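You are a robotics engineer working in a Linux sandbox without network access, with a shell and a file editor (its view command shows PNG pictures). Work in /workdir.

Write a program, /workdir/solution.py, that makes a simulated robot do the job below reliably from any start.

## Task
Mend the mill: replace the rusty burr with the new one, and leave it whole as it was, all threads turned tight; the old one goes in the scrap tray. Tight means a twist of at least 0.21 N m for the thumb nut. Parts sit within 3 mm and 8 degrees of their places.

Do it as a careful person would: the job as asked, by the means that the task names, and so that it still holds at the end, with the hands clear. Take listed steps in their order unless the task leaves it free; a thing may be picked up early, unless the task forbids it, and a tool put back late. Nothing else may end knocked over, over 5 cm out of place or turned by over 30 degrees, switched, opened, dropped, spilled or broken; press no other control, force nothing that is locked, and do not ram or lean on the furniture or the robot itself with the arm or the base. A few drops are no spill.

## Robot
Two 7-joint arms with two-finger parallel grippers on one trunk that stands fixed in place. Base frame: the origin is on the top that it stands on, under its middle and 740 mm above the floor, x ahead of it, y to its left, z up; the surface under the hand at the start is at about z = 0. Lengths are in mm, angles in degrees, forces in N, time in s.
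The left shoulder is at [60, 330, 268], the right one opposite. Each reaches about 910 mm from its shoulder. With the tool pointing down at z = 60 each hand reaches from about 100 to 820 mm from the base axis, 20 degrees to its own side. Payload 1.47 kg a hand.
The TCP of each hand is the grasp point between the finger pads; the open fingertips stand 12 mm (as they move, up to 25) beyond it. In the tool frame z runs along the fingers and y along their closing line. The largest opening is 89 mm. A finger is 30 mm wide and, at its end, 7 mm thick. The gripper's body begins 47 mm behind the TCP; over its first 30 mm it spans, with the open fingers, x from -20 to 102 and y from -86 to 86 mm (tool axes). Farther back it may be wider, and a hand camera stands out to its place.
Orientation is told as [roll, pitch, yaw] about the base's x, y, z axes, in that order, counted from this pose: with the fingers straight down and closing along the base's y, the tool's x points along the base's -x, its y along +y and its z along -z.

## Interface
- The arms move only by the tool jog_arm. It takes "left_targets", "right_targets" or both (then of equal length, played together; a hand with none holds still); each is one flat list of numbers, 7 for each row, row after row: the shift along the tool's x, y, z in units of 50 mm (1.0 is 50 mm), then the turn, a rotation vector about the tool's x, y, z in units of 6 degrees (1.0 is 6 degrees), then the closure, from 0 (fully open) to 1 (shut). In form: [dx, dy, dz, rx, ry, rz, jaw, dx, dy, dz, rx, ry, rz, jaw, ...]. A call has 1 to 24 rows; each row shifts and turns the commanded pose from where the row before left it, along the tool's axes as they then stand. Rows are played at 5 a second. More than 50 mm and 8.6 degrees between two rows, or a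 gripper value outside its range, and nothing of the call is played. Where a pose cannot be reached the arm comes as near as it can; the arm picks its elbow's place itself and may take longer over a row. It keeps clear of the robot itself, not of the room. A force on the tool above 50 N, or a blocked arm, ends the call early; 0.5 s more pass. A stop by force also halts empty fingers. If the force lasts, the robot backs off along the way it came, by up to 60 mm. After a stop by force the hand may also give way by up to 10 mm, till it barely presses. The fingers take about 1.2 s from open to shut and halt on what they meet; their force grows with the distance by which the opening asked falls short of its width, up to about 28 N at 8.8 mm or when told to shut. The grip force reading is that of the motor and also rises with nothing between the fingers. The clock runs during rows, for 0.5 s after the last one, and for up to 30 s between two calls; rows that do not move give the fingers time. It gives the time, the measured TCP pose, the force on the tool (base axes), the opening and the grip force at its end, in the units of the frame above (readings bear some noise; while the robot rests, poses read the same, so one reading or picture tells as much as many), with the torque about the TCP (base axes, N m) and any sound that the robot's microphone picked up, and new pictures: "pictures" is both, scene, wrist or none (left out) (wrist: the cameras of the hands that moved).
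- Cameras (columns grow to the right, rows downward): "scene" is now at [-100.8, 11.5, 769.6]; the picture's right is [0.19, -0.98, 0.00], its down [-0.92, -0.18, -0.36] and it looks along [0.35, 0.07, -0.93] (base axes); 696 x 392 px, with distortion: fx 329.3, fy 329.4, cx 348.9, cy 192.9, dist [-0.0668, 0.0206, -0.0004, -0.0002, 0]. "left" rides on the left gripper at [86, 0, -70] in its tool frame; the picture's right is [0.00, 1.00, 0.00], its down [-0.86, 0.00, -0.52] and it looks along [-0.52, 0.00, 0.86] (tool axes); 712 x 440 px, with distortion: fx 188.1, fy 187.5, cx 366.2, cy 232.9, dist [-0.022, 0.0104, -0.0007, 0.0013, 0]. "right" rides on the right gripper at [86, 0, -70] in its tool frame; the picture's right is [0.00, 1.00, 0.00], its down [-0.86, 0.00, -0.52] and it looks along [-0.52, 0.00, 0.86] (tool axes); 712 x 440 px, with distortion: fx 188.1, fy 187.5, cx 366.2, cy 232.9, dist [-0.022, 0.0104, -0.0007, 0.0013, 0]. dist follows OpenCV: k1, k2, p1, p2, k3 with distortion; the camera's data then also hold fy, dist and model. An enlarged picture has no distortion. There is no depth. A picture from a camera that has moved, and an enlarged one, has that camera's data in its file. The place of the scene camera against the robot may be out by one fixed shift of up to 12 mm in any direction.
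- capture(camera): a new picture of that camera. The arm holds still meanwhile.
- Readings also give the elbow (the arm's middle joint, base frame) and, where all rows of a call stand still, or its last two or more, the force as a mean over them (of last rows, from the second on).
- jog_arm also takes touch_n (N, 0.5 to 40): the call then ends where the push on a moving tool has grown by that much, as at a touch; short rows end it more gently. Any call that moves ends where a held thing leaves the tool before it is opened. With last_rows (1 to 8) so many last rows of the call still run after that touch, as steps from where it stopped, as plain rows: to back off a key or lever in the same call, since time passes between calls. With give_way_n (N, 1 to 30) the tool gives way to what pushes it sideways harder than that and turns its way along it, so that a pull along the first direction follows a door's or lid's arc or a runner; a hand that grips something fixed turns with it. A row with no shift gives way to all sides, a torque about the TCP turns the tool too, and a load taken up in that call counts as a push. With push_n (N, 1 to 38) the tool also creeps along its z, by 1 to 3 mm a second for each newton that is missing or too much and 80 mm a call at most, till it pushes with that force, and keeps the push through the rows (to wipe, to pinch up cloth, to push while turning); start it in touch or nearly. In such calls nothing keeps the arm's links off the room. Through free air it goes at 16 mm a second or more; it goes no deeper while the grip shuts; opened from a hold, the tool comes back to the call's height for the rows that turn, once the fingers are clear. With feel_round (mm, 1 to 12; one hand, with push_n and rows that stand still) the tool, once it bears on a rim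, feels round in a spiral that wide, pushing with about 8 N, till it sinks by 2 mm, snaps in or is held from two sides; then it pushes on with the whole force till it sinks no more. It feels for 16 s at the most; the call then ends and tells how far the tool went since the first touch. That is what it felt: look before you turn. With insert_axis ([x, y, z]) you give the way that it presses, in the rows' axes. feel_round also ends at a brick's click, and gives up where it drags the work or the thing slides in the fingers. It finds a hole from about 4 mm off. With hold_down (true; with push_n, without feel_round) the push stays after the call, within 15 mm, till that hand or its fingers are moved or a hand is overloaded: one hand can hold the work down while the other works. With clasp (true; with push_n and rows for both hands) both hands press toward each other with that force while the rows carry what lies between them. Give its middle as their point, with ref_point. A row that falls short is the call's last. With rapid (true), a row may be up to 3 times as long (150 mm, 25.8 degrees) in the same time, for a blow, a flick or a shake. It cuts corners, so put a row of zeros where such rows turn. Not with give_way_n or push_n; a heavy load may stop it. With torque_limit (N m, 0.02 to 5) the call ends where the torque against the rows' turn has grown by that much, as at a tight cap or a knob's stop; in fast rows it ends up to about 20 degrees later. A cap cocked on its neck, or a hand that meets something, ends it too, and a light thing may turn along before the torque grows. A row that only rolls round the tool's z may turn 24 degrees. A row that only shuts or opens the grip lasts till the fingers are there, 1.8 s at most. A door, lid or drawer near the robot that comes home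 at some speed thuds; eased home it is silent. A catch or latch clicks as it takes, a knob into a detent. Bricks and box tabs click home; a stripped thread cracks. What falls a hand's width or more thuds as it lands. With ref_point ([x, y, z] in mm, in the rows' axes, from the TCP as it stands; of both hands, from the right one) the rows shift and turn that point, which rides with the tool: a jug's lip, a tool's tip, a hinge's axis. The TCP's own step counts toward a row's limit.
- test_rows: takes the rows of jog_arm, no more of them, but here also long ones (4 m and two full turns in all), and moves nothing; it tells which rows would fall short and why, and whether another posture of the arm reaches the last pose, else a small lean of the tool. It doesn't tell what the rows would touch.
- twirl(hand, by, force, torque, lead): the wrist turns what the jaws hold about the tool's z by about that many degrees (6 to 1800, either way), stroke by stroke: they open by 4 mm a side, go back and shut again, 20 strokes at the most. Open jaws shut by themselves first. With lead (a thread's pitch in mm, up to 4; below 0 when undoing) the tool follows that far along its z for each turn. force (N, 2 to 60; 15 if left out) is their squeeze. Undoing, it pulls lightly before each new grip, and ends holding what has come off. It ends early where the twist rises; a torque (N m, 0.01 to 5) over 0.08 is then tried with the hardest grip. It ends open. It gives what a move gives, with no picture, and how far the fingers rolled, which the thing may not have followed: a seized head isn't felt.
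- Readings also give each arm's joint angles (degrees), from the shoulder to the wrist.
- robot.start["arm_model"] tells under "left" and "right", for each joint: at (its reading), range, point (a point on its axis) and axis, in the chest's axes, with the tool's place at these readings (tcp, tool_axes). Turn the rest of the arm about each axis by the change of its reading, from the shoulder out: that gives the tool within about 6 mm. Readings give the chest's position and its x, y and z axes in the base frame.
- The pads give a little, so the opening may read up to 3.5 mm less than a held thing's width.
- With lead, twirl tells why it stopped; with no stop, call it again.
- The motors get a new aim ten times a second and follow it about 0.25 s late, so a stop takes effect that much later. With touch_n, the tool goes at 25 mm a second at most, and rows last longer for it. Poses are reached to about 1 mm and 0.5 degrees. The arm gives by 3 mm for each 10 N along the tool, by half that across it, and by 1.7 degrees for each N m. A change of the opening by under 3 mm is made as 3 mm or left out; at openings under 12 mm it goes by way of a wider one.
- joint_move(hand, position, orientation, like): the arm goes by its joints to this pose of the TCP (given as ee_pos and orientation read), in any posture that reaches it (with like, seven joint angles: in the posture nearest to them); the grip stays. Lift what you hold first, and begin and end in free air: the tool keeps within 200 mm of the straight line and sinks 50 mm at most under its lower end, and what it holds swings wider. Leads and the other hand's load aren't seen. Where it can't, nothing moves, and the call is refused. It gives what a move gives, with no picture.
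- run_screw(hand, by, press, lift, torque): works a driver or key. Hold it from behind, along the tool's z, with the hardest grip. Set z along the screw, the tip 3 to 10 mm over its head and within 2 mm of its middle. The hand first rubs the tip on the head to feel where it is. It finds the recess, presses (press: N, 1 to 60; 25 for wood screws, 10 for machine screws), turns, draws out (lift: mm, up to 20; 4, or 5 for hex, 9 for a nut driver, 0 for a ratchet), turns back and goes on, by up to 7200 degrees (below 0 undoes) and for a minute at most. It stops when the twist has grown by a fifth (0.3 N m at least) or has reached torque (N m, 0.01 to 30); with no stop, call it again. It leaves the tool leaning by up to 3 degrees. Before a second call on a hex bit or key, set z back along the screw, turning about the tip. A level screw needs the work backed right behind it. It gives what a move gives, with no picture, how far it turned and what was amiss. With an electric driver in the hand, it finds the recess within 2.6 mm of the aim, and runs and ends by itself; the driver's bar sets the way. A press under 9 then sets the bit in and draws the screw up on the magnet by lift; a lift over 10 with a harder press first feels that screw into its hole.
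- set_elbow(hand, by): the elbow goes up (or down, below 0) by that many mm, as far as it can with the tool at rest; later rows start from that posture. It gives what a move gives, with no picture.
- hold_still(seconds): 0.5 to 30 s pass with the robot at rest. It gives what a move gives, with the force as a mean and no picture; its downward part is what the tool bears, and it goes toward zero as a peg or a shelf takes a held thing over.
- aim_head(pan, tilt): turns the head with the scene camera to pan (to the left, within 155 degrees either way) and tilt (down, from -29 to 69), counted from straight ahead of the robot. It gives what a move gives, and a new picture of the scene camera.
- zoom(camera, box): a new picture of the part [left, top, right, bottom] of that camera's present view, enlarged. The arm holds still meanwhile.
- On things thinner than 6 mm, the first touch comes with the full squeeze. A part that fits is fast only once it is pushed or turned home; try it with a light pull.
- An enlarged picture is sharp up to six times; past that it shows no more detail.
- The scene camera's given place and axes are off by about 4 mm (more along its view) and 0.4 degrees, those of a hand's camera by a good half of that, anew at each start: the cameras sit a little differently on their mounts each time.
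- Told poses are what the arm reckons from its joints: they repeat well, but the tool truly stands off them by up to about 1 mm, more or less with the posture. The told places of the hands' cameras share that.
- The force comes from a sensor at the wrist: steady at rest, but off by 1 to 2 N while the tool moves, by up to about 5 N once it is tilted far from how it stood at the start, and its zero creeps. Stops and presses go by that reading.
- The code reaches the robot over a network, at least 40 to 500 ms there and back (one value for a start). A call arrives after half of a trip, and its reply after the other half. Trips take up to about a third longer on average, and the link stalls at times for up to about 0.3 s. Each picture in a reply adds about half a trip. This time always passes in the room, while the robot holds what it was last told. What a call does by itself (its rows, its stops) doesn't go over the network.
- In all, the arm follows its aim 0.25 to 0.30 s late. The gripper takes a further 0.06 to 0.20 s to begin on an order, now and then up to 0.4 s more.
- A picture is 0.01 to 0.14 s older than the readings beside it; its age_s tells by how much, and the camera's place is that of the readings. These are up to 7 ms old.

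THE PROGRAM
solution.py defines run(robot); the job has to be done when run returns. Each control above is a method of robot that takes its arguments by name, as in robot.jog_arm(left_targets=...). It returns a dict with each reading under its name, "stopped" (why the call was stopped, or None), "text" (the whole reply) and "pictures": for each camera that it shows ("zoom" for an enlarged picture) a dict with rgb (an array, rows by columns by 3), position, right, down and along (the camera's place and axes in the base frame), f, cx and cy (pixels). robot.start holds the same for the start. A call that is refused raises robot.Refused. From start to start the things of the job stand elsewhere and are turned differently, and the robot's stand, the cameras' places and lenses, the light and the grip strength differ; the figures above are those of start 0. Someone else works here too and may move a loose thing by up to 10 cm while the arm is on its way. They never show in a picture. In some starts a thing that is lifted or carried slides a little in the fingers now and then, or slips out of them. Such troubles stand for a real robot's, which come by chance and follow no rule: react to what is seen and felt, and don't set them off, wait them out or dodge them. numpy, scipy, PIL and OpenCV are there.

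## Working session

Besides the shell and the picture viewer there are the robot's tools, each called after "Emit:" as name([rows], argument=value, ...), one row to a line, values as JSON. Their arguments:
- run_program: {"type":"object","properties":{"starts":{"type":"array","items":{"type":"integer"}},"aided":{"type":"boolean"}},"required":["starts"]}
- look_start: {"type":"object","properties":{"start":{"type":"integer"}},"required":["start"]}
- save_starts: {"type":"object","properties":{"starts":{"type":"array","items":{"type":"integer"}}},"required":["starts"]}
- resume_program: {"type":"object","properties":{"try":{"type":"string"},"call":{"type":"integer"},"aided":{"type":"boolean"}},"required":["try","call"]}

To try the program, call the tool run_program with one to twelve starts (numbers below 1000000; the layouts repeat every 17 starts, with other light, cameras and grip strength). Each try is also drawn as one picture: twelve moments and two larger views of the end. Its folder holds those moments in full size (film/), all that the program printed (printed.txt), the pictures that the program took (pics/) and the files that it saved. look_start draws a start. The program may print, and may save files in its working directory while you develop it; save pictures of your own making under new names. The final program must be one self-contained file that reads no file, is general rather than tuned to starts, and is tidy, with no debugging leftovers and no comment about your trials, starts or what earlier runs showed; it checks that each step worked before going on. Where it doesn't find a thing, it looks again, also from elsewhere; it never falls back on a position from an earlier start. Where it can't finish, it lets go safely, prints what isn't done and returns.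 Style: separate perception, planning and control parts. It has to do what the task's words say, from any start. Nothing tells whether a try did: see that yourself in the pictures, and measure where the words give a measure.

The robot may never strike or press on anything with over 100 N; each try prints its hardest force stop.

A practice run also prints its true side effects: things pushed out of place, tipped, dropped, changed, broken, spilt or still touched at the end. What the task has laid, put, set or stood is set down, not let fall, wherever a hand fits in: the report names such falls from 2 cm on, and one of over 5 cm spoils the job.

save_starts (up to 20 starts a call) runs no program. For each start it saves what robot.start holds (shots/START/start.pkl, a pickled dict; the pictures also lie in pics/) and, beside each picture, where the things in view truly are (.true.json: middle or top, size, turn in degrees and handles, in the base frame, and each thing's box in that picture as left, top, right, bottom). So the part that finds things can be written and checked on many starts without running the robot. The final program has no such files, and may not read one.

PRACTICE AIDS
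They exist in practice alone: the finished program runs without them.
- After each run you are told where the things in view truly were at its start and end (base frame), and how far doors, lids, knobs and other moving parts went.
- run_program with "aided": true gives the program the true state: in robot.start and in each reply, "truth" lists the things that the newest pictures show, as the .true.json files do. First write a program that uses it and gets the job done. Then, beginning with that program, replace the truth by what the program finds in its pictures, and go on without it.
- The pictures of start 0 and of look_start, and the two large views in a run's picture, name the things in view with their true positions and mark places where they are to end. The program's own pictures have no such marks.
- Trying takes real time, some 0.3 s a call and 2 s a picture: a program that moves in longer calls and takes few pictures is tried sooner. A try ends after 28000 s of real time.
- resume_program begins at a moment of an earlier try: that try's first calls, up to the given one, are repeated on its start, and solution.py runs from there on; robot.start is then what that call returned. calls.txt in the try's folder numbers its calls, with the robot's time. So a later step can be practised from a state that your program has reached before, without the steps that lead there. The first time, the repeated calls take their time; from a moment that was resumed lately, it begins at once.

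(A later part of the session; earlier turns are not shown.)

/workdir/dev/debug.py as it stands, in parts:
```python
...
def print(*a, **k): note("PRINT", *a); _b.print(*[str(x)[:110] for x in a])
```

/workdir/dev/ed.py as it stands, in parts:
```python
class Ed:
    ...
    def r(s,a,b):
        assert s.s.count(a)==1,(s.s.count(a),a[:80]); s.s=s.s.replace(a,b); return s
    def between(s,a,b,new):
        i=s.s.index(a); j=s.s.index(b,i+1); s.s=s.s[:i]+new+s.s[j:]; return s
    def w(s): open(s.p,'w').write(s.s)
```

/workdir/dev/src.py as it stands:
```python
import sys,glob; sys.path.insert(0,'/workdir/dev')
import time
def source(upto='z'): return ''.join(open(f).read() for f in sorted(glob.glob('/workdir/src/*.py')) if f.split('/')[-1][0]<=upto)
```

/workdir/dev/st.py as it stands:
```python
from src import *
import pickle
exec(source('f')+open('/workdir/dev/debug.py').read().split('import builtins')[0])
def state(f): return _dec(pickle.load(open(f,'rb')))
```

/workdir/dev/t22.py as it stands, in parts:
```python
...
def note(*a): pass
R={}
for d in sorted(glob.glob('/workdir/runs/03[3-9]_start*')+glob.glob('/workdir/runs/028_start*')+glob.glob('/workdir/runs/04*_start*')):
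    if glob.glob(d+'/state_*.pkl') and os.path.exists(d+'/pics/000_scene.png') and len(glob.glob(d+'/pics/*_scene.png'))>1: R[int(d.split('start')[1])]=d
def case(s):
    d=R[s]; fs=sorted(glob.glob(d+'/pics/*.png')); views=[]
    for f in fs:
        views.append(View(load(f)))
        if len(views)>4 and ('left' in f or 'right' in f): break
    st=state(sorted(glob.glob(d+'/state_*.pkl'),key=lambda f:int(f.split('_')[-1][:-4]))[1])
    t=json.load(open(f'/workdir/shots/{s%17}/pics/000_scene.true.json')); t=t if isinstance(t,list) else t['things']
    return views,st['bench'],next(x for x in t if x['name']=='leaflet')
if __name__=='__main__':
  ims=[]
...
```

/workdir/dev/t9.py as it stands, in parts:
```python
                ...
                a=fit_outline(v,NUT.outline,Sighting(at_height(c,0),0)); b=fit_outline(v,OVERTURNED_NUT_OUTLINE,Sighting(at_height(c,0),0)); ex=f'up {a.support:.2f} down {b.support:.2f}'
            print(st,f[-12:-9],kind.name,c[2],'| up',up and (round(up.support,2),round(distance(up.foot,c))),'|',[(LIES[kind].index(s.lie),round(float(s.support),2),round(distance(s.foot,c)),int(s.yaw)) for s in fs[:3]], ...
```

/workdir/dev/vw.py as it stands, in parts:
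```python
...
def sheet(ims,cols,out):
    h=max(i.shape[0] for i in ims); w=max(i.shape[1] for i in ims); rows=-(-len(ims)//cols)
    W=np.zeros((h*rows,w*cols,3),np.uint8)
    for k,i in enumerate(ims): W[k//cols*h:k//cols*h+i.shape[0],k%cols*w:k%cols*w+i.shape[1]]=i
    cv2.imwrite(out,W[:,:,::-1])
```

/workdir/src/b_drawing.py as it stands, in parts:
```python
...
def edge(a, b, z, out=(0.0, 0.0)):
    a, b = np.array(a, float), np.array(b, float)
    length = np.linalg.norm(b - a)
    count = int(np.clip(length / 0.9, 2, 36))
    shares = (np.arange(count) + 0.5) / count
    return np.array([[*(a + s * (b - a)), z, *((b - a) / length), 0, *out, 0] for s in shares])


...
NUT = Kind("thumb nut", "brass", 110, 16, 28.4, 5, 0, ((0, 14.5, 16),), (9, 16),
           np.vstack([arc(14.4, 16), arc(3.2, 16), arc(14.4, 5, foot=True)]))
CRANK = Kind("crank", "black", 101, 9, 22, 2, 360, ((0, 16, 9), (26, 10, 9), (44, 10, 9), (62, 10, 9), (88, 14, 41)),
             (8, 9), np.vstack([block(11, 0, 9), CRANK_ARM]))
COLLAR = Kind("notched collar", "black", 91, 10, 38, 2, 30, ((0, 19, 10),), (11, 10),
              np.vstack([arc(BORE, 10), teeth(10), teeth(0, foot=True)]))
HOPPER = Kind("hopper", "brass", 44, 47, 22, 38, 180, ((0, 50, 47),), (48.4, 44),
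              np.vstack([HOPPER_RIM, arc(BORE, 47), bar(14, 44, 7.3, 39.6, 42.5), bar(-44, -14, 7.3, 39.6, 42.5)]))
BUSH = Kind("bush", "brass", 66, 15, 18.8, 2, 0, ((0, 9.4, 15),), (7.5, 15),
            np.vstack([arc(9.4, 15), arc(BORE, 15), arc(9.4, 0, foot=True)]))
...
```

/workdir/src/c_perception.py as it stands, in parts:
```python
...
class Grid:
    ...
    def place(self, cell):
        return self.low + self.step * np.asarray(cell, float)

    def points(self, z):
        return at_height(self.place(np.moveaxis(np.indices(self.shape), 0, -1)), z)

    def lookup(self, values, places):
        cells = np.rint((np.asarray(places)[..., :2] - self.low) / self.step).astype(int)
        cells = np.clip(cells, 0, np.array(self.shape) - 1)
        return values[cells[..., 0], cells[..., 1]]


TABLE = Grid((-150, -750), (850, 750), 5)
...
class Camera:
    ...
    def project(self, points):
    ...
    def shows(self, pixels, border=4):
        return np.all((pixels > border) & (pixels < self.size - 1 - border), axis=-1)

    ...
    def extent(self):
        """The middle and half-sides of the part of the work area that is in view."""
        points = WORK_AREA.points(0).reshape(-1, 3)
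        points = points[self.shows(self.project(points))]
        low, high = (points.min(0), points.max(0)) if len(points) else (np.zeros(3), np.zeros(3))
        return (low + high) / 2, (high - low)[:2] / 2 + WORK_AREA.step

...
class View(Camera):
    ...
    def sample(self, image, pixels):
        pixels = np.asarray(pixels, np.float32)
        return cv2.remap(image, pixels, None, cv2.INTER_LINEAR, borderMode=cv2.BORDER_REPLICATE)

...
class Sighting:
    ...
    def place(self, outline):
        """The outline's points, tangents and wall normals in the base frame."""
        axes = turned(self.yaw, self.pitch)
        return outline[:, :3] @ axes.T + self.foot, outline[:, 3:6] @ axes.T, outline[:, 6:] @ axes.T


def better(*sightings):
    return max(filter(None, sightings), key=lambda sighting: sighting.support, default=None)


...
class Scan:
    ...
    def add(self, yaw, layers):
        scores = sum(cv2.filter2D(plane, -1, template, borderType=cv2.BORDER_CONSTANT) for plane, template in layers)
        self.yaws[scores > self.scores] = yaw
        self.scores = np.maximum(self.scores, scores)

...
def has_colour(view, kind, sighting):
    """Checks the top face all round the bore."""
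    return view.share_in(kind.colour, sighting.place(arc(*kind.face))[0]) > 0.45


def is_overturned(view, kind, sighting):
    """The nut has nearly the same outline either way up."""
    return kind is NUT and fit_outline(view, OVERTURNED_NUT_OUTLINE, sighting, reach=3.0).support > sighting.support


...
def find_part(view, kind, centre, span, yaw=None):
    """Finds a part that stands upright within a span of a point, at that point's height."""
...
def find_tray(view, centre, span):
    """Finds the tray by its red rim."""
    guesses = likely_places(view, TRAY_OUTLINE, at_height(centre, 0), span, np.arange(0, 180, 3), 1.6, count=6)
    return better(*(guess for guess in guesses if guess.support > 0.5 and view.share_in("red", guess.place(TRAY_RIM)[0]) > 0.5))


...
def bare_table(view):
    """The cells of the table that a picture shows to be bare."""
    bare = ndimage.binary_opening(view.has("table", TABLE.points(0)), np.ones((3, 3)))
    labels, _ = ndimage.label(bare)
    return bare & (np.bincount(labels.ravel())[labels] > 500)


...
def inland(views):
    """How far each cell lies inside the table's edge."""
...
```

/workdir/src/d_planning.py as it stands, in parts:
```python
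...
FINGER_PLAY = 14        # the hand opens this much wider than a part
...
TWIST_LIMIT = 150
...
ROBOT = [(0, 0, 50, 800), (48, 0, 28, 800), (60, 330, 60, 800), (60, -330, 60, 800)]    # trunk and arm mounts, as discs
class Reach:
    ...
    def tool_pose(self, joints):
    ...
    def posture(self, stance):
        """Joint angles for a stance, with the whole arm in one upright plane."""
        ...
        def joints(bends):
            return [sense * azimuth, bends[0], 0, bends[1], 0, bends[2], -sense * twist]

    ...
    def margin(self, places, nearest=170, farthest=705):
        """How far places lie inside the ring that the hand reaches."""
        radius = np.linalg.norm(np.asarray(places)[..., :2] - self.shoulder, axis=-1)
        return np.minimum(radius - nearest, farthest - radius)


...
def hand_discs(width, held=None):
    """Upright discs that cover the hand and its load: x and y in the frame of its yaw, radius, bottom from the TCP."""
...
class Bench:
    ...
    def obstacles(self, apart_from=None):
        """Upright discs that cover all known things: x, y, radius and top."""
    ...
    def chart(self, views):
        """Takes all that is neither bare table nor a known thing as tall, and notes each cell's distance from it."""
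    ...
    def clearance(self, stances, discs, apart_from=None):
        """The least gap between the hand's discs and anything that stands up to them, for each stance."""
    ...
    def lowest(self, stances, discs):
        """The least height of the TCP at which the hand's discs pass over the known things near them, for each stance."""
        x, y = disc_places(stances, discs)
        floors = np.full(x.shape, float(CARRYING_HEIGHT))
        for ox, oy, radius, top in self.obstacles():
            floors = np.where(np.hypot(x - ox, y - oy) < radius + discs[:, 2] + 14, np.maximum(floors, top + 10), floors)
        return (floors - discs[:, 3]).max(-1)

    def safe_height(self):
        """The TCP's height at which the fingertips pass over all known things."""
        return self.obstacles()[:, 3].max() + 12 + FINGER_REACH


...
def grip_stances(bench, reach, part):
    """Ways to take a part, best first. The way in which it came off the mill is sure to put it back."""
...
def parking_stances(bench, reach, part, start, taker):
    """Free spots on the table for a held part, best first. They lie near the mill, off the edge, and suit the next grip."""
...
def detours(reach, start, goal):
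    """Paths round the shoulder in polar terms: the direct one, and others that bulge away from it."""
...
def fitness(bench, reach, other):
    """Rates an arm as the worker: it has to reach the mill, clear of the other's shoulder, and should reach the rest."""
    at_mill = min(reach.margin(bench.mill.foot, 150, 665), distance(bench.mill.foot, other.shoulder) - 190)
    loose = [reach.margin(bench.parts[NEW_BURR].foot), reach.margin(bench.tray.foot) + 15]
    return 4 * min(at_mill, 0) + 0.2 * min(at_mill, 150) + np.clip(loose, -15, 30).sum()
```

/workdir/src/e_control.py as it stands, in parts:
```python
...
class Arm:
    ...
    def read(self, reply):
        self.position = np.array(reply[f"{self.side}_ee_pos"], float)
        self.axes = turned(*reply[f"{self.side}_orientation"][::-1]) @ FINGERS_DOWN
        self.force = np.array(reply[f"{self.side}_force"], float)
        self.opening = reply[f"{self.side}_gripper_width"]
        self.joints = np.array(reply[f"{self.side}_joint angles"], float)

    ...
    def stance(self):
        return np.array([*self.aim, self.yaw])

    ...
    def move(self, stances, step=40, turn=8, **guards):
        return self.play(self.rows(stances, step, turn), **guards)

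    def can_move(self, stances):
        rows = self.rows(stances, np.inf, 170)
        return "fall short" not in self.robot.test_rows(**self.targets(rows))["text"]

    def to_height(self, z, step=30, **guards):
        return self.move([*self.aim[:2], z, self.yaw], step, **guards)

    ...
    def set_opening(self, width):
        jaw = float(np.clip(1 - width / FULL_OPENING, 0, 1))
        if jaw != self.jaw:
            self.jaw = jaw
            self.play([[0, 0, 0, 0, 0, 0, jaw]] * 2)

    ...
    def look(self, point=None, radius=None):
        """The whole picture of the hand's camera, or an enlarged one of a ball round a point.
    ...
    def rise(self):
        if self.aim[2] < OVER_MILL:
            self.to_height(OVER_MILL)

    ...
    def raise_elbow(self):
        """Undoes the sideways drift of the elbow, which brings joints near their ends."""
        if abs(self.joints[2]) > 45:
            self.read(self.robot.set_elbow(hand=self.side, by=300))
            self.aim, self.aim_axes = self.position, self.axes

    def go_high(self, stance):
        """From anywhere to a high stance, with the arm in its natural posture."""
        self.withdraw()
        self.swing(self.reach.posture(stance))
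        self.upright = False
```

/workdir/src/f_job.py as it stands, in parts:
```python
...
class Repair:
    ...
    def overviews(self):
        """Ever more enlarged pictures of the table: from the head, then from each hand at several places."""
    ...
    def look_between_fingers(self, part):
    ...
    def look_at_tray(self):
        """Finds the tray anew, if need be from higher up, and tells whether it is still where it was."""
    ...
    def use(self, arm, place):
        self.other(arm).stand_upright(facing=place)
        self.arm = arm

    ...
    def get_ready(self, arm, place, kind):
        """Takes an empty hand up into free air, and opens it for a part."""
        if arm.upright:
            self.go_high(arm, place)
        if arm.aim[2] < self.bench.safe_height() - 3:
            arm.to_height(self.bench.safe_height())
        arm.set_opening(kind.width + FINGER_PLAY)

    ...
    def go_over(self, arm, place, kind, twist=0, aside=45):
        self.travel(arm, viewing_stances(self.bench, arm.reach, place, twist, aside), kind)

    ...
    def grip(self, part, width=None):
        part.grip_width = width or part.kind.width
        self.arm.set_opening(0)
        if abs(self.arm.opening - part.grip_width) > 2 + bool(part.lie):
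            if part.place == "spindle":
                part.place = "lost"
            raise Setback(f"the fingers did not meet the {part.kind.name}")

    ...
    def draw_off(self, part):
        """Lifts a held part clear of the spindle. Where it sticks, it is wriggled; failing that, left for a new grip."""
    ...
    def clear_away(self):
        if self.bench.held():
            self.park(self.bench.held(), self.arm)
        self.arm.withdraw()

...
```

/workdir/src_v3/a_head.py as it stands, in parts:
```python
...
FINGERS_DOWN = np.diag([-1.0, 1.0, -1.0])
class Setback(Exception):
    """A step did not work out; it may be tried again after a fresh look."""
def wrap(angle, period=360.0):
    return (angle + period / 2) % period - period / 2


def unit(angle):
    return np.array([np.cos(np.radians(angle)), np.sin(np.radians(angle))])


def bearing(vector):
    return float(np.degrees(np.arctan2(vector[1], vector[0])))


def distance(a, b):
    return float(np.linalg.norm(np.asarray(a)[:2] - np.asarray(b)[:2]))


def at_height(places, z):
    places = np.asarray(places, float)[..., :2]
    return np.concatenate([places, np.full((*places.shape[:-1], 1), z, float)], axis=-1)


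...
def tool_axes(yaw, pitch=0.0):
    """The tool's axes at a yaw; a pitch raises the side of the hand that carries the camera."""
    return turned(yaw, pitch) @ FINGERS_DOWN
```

View /tmp/a.png

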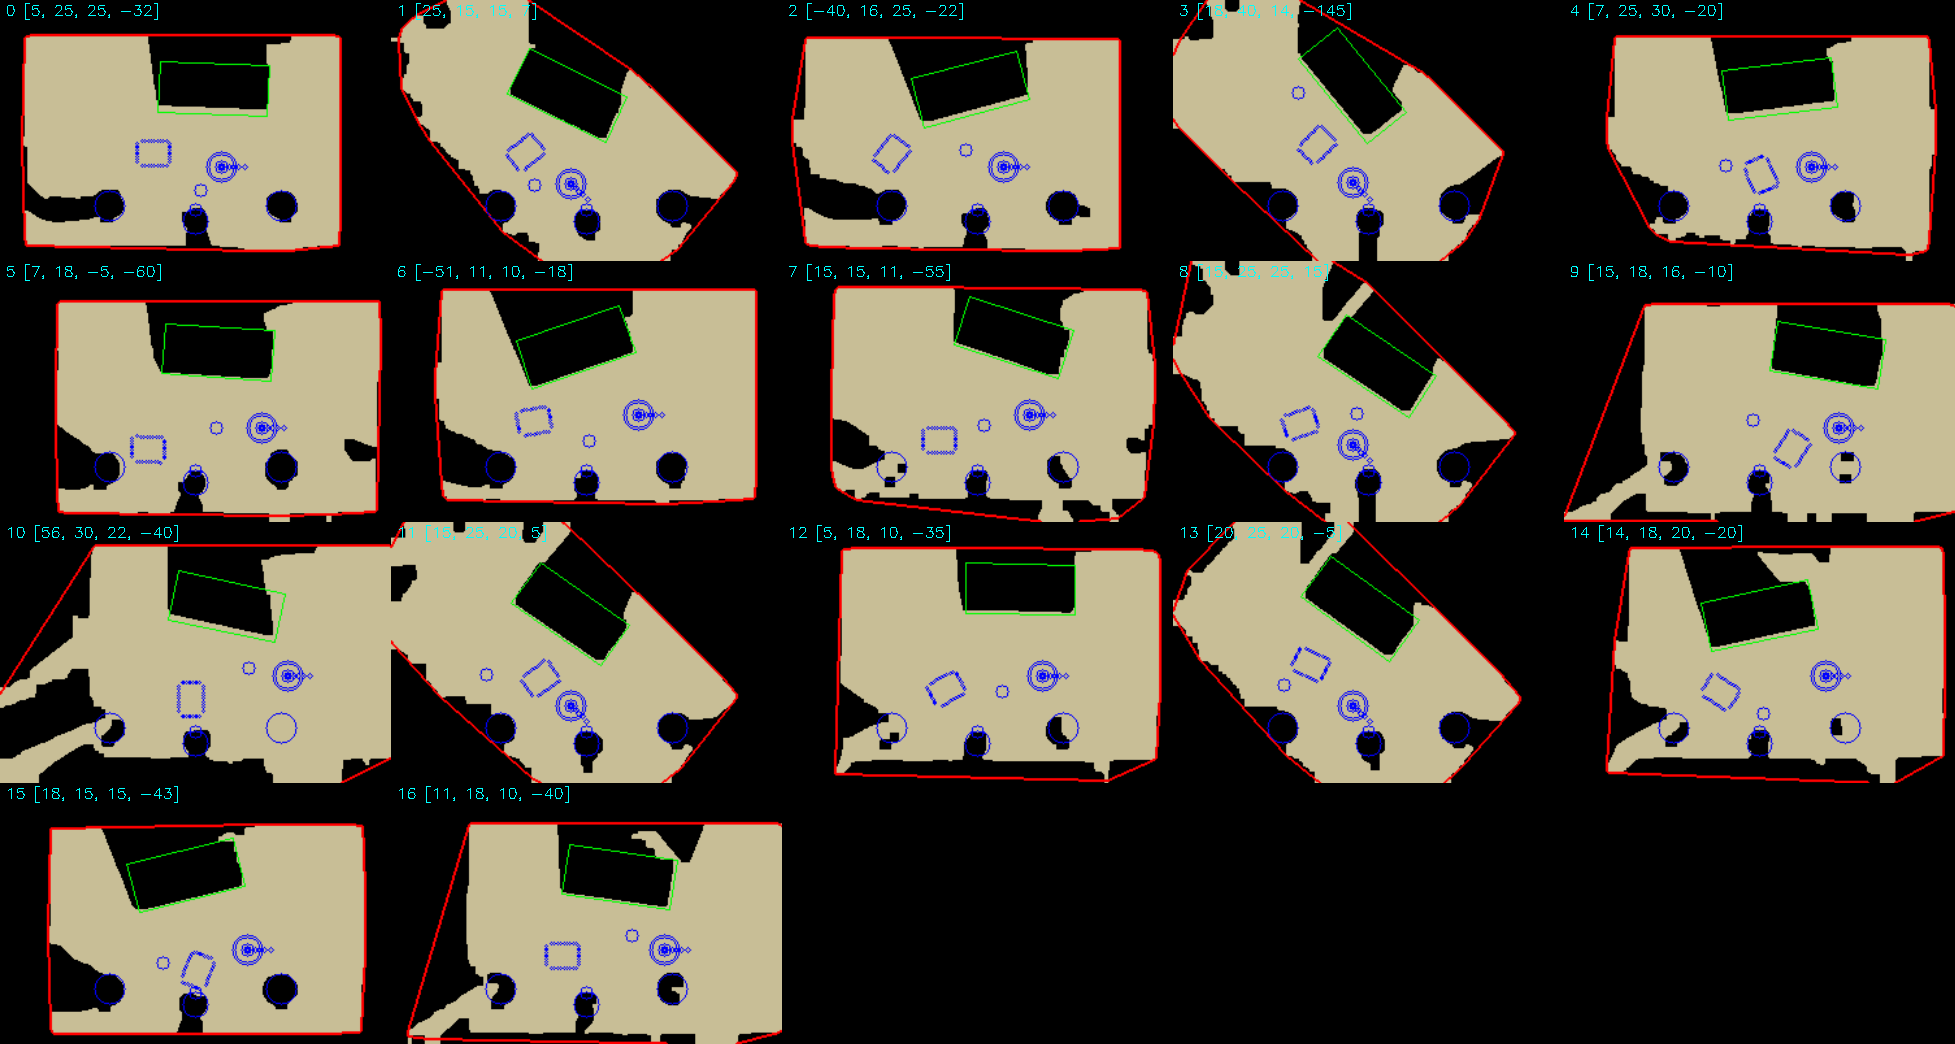

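```bash
cd /workdir/dev; cat > t23.py <<'E'
exec(open('t22.py').read().split("if __name__")[0])
ims=[]
for s in (3,10,13,1):
    views,b,l=case(s)
    for v in (views[0],views[1],views[3],views[-1]):
        P=TABLE.points(0); im=v.sample(v.rgb,v.project(P)).astype(np.uint8)*v.shows(v.project(P))[...,None]
        im=cv2.resize(im[::-1,::-1].copy(),None,fx=1.6,fy=1.6); m=cv2.resize(bare_table(v)[::-1,::-1].astype(np.uint8),None,fx=1.6,fy=1.6)
        im[(cv2.dilate(m,np.ones((3,3)))-m)>0]=(255,0,0); ims.append(im)
sheet(ims,4,'/tmp/a.png')
E
python3 t23.py
```

```text
(no output)
```

View /tmp/a.png

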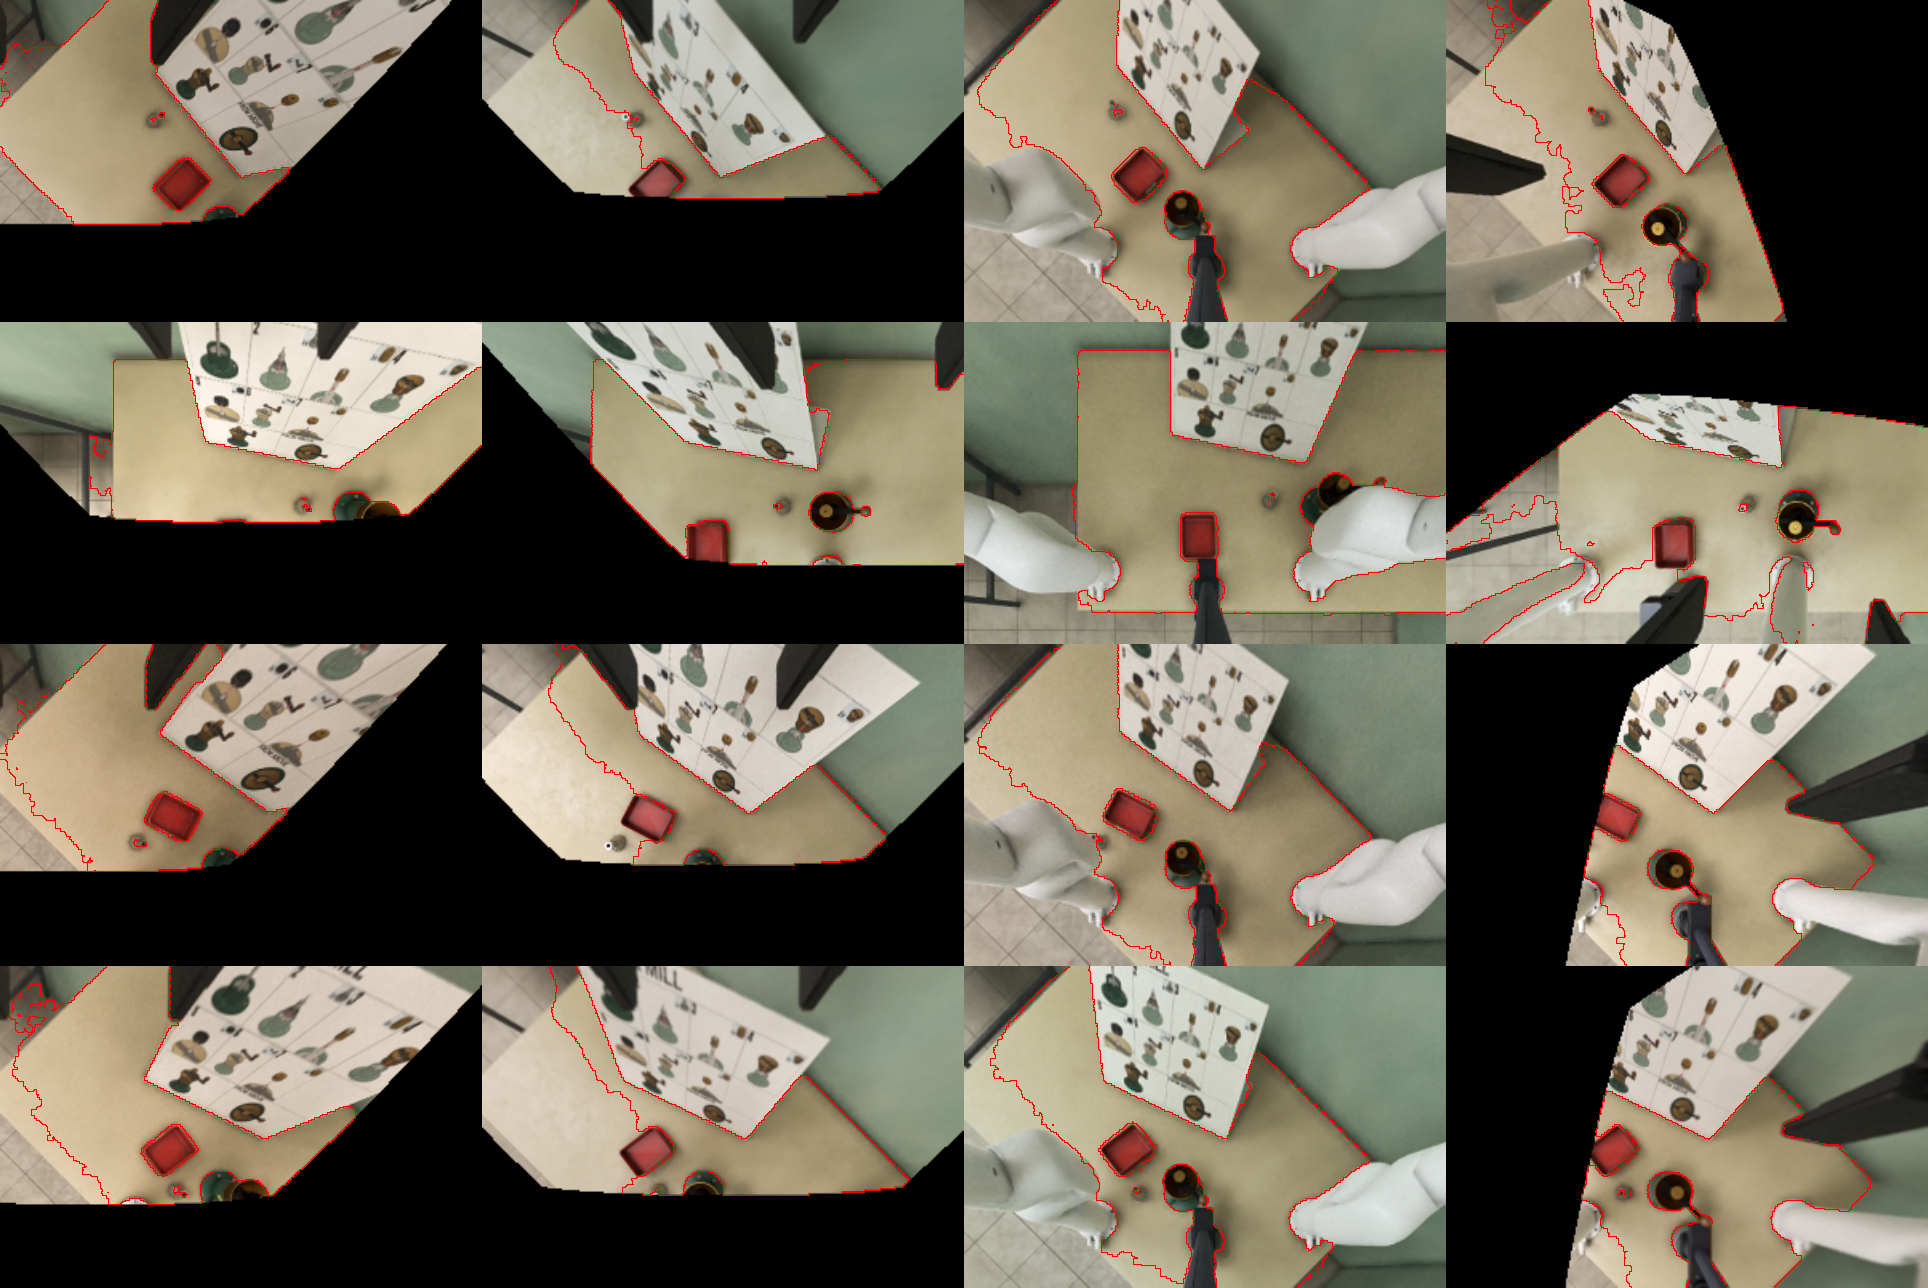

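```bash
cd /workdir/dev; cat > t24.py <<'E'
exec(open('st.py').read())
st=state('../runs/038_start3/state_247.pkl'); r=st['arms'][0].reach
for j in ([45,-37,26,157,18,58,91],[23,-49,42,153,33,70,87],[43,42,41,97,-32,54,141],[-43,-14,59,156,23,33,104],[-47,-37,128,121,43,43,91],[-57,49,131,157,-39,66,28],[58,13,18,139,-8,28,6]):
    j=np.array(j,float); p,a=r.tool_pose(j); n=r.posture(np.array([*p,bearing(a[:,1])-90]))
    dev=np.array([r.tool_pose(j+s*(n-j))[0]-p for s in np.linspace(0,1,11)])
    tilt=max(np.degrees(np.arccos(-r.tool_pose(j+s*(n-j))[1][2,2])) for s in np.linspace(0,1,11))
    print(j,n.round(),'xy',np.linalg.norm(dev[:,:2],axis=1).max().round(),'z',dev[:,2].min().round(),dev[:,2].max().round(),'tilt',round(tilt))
E
python3 t24.py
```

```text
[ 45. -37.  26. 157.  18.  58.  91.] [ 72. -33.   0. 157.   0.  56. 106.] xy 1.0 z 0.0 5.0 tilt 1
[ 23. -49.  42. 153.  33.  70.  87.] [ 71. -35.   0. 154.   0.  61. 116.] xy 5.0 z 0.0 18.0 tilt 2
[ 43.  42.  41.  97. -32.  54. 141.] [ 77.  33.   0.  99.   0.  47. 121.] xy 13.0 z -21.0 0.0 tilt 4
[-43. -14.  59. 156.  23.  33. 104.] [ 13.  -8.   0. 156.   0.  31. 121.] xy 6.0 z -0.0 11.0 tilt 2
[-47. -37. 128. 121.  43.  43.  91.] [ 82.  23.   0. 124.   0.  33. 120.] xy 60.0 z -0.0 242.0 tilt 25
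[-57.  49. 131. 157. -39.  66.  28.] [ 72. -33.   0. 160.   0.  53.  -5.] xy 129.0 z -135.0 0.0 tilt 40
[ 58.  13.  18. 139.  -8.  28.   6.] [ 77.  13.   0. 138.   0.  29.   0.] xy 1.0 z -1.0 0.0 tilt 1/workdir/dev/t24.py:6: RuntimeWarning: invalid value encountered in arccos
  tilt=max(np.degrees(np.arccos(-r.tool_pose(j+s*(n-j))[1][2,2])) for s in np.linspace(0,1,11))
```

```bash
cd /workdir; cp -r src src_v4; cd dev; python3 - <<'E'
from ed import Ed
e=Ed('a_head.py')
e.r("from scipy.spatial.transform import Rotation","from scipy.sparse import coo_matrix, csgraph\nfrom scipy.spatial import cKDTree\nfrom scipy.spatial.transform import Rotation").w()
e=Ed('c_perception.py')
e.r('''def inland(views):
    """How far each cell lies inside the table's edge."""
    bare = np.any([bare_table(view) for view in views], axis=0)
''','''def inland(view):
    """How far each cell lies inside the table's edge."""
    bare = bare_table(view)
''')
e.r('''    return better(*(fit for fit in fits if fit.support > 0.55 and has_colour(view, kind, fit)
                    and not is_overturned(view, kind, fit)))''','''    return better(*(fit for fit in fits if fit.support > 0.55 and np.all(np.abs(fit.foot - centre)[:2] < np.add(span, 1))
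                    and has_colour(view, kind, fit) and not is_overturned(view, kind, fit)))''').w()
e=Ed('d_planning.py')
e.r('''TWIST_LIMIT = 150
''','''TWIST_LIMIT = 150
CHART_DOUBT = 20        # an unknown thing may stand this much nearer than the pictures show
''')
e.between('    def posture(self, stance):','    def high_stance','''    def solve(self, position, axes, guess, swivel):
        """The joint angles near a guess that give a pose of the tool, with the third joint at an angle."""
        def misses(others):
            reached, reached_axes = self.tool_pose(np.insert(others, 2, swivel))
            return np.hstack([reached - position, 100 * (reached_axes - axes).ravel()])

        return np.insert(least_squares(misses, np.delete(guess, 2)).x, 2, swivel)

    def posture(self, stance):
        """Joint angles for a stance, with the whole arm in one upright plane."""
        azimuth, _, twist = self.polar(stance)
        sense = np.sign(self.model["axis"][0][2])
        return self.solve(stance[:3], tool_axes(stance[3]), [sense * azimuth, 0, 0, 120, 0, 60, -sense * twist], 0)

''')
e.r('''        return TABLE.lookup(self.open_space, place) > -20 and np.all(np.hypot(x - place[0], y - place[1]) > 0.8 * radius)''',
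'''        return TABLE.lookup(self.open_space, place) > -40 and np.all(np.hypot(x - place[0], y - place[1]) > 0.8 * radius)''')
e.r('''        for x, y, radius, _ in self.obstacles():
            bare |=''','''        for x, y, radius, _ in (*ROBOT, *self.obstacles()):
            bare |=''')
e.r('''np.ones((7, 7))))
        self.inland = inland(views)
''','''np.ones((7, 7)))) - CHART_DOUBT
''')
e.r('''    """Free spots on the table for a held part, best first. They lie near the mill, off the edge, and suit the next grip."""''',
'''    """Free spots on the table for a held part, best first. They lie near by, well within reach, and suit the next grip."""''')
e.r('''    way = np.linalg.norm(stances[:, :2] - bench.mill.foot[:2], axis=1) + 0.7 * twisting
    brink = np.maximum(160 - TABLE.lookup(bench.inland, stances), 0)
''','''    way = np.mean([np.linalg.norm(stances[:, :2] - end[:2], axis=1) for end in (start, bench.mill.foot)], 0) + 0.7 * twisting
    brink = np.maximum(160 - TABLE.lookup(bench.inland, stances), 0) - np.minimum(taker.margin(stances, 280, 590), 0)
''')
e.between('def detours(','def fitness(','''class Roadmap:
    """The cheapest ways from a stance through a polar lattice. Tight places make a stretch count for more.

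    An empty hand travels over all known things. A loaded one keeps its load low, and rises only where it must.
    """
    FIRST, STEP, SHAPE = np.array([-140, 150, -TWIST_LIMIT]), np.array([3.5, 20, 20]), (81, 29, 16)
    WEIGHTS = np.array([1, 1, 0, 3])

    def __init__(self, bench, reach, start, discs):
        self.bench, self.reach, self.start, self.discs = bench, reach, start, discs
        cells = np.argwhere(np.ones(self.SHAPE))
        self.polar, self.cells = self.FIRST + self.STEP * cells, cKDTree(cells)
        stances = self.stances(self.polar)
        rates = (1 + 0.04 * np.maximum(25 - bench.clearance(stances, discs), 0) ** 2
                 + (stances[:, 2] - stances[:, 2].min()) / 30 - np.minimum(reach.margin(stances, 250, 620), 0) / 30)
        a, b = self.cells.query_pairs(1.8, output_type="ndarray").T
        costs = np.linalg.norm((stances[a] - stances[b]) * self.WEIGHTS, axis=1) * (rates[a] + rates[b])
        self.before = csgraph.dijkstra(coo_matrix((costs, (a, b)), (len(cells),) * 2), False, self.node(start), True)[1]

    def node(self, stance):
        return self.cells.query((self.reach.polar(stance) - self.FIRST) / self.STEP)[1]

    def stances(self, polar):
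        stances = self.reach.stances(polar, self.bench.safe_height())
        if self.bench.held():
            stances[:, 2] = self.bench.lowest(stances, self.discs)
        return stances

    def route(self, goal):
        """A path to a stance over a goal; None if it would be tighter anywhere than at its ends."""
        nodes = [self.node(goal)]
        while self.before[nodes[0]] >= 0:
            nodes.insert(0, self.before[nodes[0]])
        first, last = self.reach.polar([self.start, goal])
        corners = np.array([first, *self.polar[nodes[1:-1]], last])
        corners[1:-1] = ndimage.uniform_filter1d(corners, 3, axis=0)[1:-1]
        steps = np.linalg.norm(np.diff(self.reach.stances(corners, 0), axis=0) * self.WEIGHTS, axis=1)
        gone = np.cumsum([0, *steps])
        marks = np.linspace(0, gone[-1], min(int(gone[-1] / 26) + 2, 21))
        polar = np.transpose([np.interp(marks, gone, values) for values in corners.T])
        path = self.stances(polar)
        gaps = self.bench.clearance(path, self.discs)
        if gaps.min() < min(gaps[0], gaps[-1], 0) - 5:
            return None
        if self.bench.held():
            path[:, 2] = ndimage.maximum_filter1d(path[:, 2], 3)
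            return list(path)
        path[:, 2] = np.interp(polar[:, 1], (450, 620), (max(self.start[2], path[0, 2]), path[0, 2]))
        return [*path[1:], np.array([*goal[:2], self.bench.safe_height(), goal[3]])]


''').w()
e=Ed('e_control.py')
e.between('    def swing(self','    def rise(self','''    def move_joints(self, position, axes, joints):
        """Goes by the joints to a pose, in a posture near to the one given. Tells whether the robot took the order."""
        orientation = Rotation.from_matrix(axes @ FINGERS_DOWN).as_euler("xyz", degrees=True)
        try:
            reply = self.robot.joint_move(hand=self.side, position=position.tolist(), orientation=orientation.tolist(),
                                          like=joints.tolist())
        except self.robot.Refused:
            return False
        self.read(reply)
        self.aim, self.aim_axes = self.position, self.axes
        if reply["stopped"]:
            raise Setback(reply["stopped"])
        return True

    def swing(self, joints, splits=3):
        """Goes to a posture; where the way is refused, in two halves."""
        if not self.move_joints(*self.reach.tool_pose(joints), joints):
            if not splits:
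                raise Setback(f"the {self.side} arm cannot swing to its place")
            self.swing((self.joints + joints) / 2, splits - 1)
            self.swing(joints, splits - 1)

    def straighten(self):
        """Brings the elbow, which drifts sideways as the hand travels, back into the arm's plane. The tool stays put."""
        position, axes = self.aim, self.aim_axes
        for swivel in np.linspace(self.joints[2], 0, int(abs(self.joints[2]) / 25 + 0.7) + 1)[1:]:
            if not self.move_joints(position, axes, self.reach.solve(position, axes, self.joints, swivel)):
                break

''')
e.between('    def raise_elbow','    def go_high','').w()
e=Ed('f_job.py')
e.r('''        yield whole
''','''        self.bench.inland = inland(whole)
        yield whole
''').r('''        self.bench.inland = inland(self.views)
''','')
e.between('    def look_at_tray','    # Moving about','''    def look_at_tray(self):
        """Finds the tray anew, if need be from higher up or from afar, and tells whether it is still where it was."""
        arm, bench = self.arm, self.bench
        before = bench.tray.foot
        for _ in range(2):
            tray = find_tray(arm.look(before, 170), before, 130)
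            note("tray", tray and (tray.foot, tray.support))
            if tray:
                bench.tray = tray
                return distance(tray.foot, before) < 5
            arm.to_height(min(arm.aim[2] + 70, 240))
        self.clear_away()
        bench.tray = next(filter(None, (find_tray(view, *view.extent()) for view in self.overviews())), bench.tray)
        raise Setback("the tray is not where it was")

''')
e.between('    def get_ready','    def go_over(','''    def get_ready(self, arm, place, kind):
        """Takes an empty hand up into free air, and opens it for a part."""
        if arm.upright:
            self.go_high(arm, place)
        if arm.aim[2] < self.bench.safe_height() - 3:
            arm.to_height(self.bench.safe_height())
        arm.straighten()
        arm.set_opening(kind.width + FINGER_PLAY)

    def travel(self, arm, goals, kind):
        """Takes the hand over the first of these stances to which it finds a way, and returns that."""
        held, roadmap = self.bench.held(), None
        for goal in goals:
            self.use(arm, goal)
            if not held:
                self.get_ready(arm, goal, kind)
            roadmap = roadmap or Roadmap(self.bench, arm.reach, arm.stance, hand_discs(kind.width, held))
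            path = roadmap.route(goal)
            if not path: note("no route", goal)
            if path and arm.can_move([*path, goal]):
                if held:
                    self.draw_off(held)
                arm.move(path, step=32 if held else 40)
                note("way", kind.name, bool(held), len(path), self.bench.clearance(np.array(path), roadmap.discs).min(), arm.joints.round())
                arm.straighten()
                return goal
        self.balks[arm.side, kind] += 1
        raise Setback(f"the {arm.side} hand finds no way to its place for the {kind.name}")

''')
e.r('''        arm.raise_elbow()
''','')
e.r('''        found = find_part(view, kind, part.foot, 6, part.yaw)
''','''        found = find_part(view, kind, at_height(self.arm.position, part.foot[2]), span, part.yaw)
''').r("def look_between_fingers(self, part):","def look_between_fingers(self, part, span):")
e.r("if part.loose and not (self.look_between_fingers(part) and distance(part.foot, arm.position) < 4):","if part.loose and not self.look_between_fingers(part, 3):")
e.r('''            self.look_between_fingers(part)
''','''            self.look_between_fingers(part, 3)
''').w()
e=Ed('f_job.py')
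e.r("def look_between_fingers(self, part, span):","def look_between_fingers(self, part):").r("part.foot[2]), span, part.yaw)","part.foot[2]), 3, part.yaw)").r("not self.look_between_fingers(part, 3):","not self.look_between_fingers(part):").r("self.look_between_fingers(part, 3)","self.look_between_fingers(part)").w()
E
cat > t25.py <<'E'
exec(open('t22.py').read().split("if __name__")[0])
def draw(b,paths,discs,title):
    im=np.zeros((*TABLE.shape,3),np.uint8); im[b.open_space>0]=(120,110,80)
    im=cv2.resize(im,None,fx=2,fy=2,interpolation=0); px=lambda x,y:(int((y+750)*.4),int((x+150)*.4))
    for x,y,rr,t in [*b.obstacles(),*ROBOT]: cv2.circle(im,px(x,y),int(rr*.4),(255,255,255))
    for path in paths:
        for s in path:
            cv2.line(im,px(*s[:2]),px(*(s[:2]-60*unit(s[3]))),(0,200,255) if s[2]>110 else (0,255,0)); cv2.circle(im,px(*s[:2]),2,(255,0,0),-1)
    im=im[::-1,::-1].copy(); cv2.putText(im,title,(5,15),0,0.5,(0,255,255)); return im
if __name__=='__main__':
  ims=[]
  for s in sorted(R):
    views,b,l=case(s); b.inland=inland(views[3]); b.chart(views)
    st=state(sorted(glob.glob(R[s]+'/state_*.pkl'),key=lambda f:int(f.split('_')[-1][:-4]))[1]); r=st['arms'][st['worker']].reach
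    paths=[];txt=f'{s}:'; t=time.time()
    for k in (NUT,CRANK,COLLAR,HOPPER,BUSH):
        p=b.parts[k]; g=grip_stances(b,r,p)[0]; p.grip_offset=np.array([0,0,k.tips+25.]); p.grip_turn=p.mill_turn=wrap(g[3]-p.yaw); p.place='hand'
        d=hand_discs(k.width,p); m=Roadmap(b,r,g,d)
        for i,goal in enumerate(parking_stances(b,r,p,g,r)):
            path=m.route(goal)
            if path: break
        paths.append(path); txt+=f' {i}/{b.clearance(np.array(path),d).min():.0f}/r{r.polar(goal)[1]:.0f}'
        p.foot=at_height(goal,0); p.yaw=goal[3]-p.grip_turn; p.place='table'
    ims.append(draw(b,paths,d,txt)[40:,40:-40]); cv2.putText(ims[-1:][0].copy(),'',(0,0),0,1,(0,0,0)); print(txt,f'{time.time()-t:.1f}s')
  sheet(ims,4,'/tmp/a.png')
E
python3 t25.py
```

```text
0: 0/36/r403 0/16/r285 0/30/r434 0/35/r264 0/37/r408 4.0s
1: 0/23/r277 0/-2/r275 0/24/r492 0/18/r247 0/18/r340 3.7s
2: 0/27/r282 0/31/r441 0/42/r522 0/45/r280 0/26/r400 3.7s
3: 0/23/r433 0/-2/r477 0/33/r522 0/26/r282 0/9/r414 3.7s
4: 0/28/r282 0/26/r291 0/29/r376 0/32/r361 0/25/r265 3.9s
5: 0/32/r294 0/29/r278 0/28/r386 0/24/r415 0/26/r332 3.5s
6: 0/33/r344 0/32/r282 0/35/r361 0/30/r403 0/23/r287 3.5s
7: 0/37/r389 0/20/r275 0/26/r452 0/22/r390 0/29/r536 3.5s
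8: 0/21/r454 0/-3/r344 0/25/r284 0/30/r461 0/9/r291 3.5s
9: 0/26/r290 0/10/r277 0/24/r375 0/10/r294 0/22/r450 3.4s
10: 0/27/r338 0/40/r294 0/33/r421 0/36/r411 0/29/r277 3.3s
11: 0/26/r422 0/-2/r494 0/28/r515 0/31/r324 0/9/r592 3.4s
12: 0/32/r334 0/24/r288 0/41/r417 0/26/r278 0/22/r390 3.3s
13: 0/32/r269 0/-3/r492 0/26/r559 0/20/r256 0/31/r496 3.5s
14: 0/31/r322 0/21/r308 0/30/r291 0/17/r441 0/35/r372 3.5s
15: 0/31/r281 0/29/r289 0/33/r360 0/29/r361 0/24/r282 3.5s
16: 0/15/r282 0/11/r291 0/24/r287 0/11/r389 0/28/r348 3.5s
```

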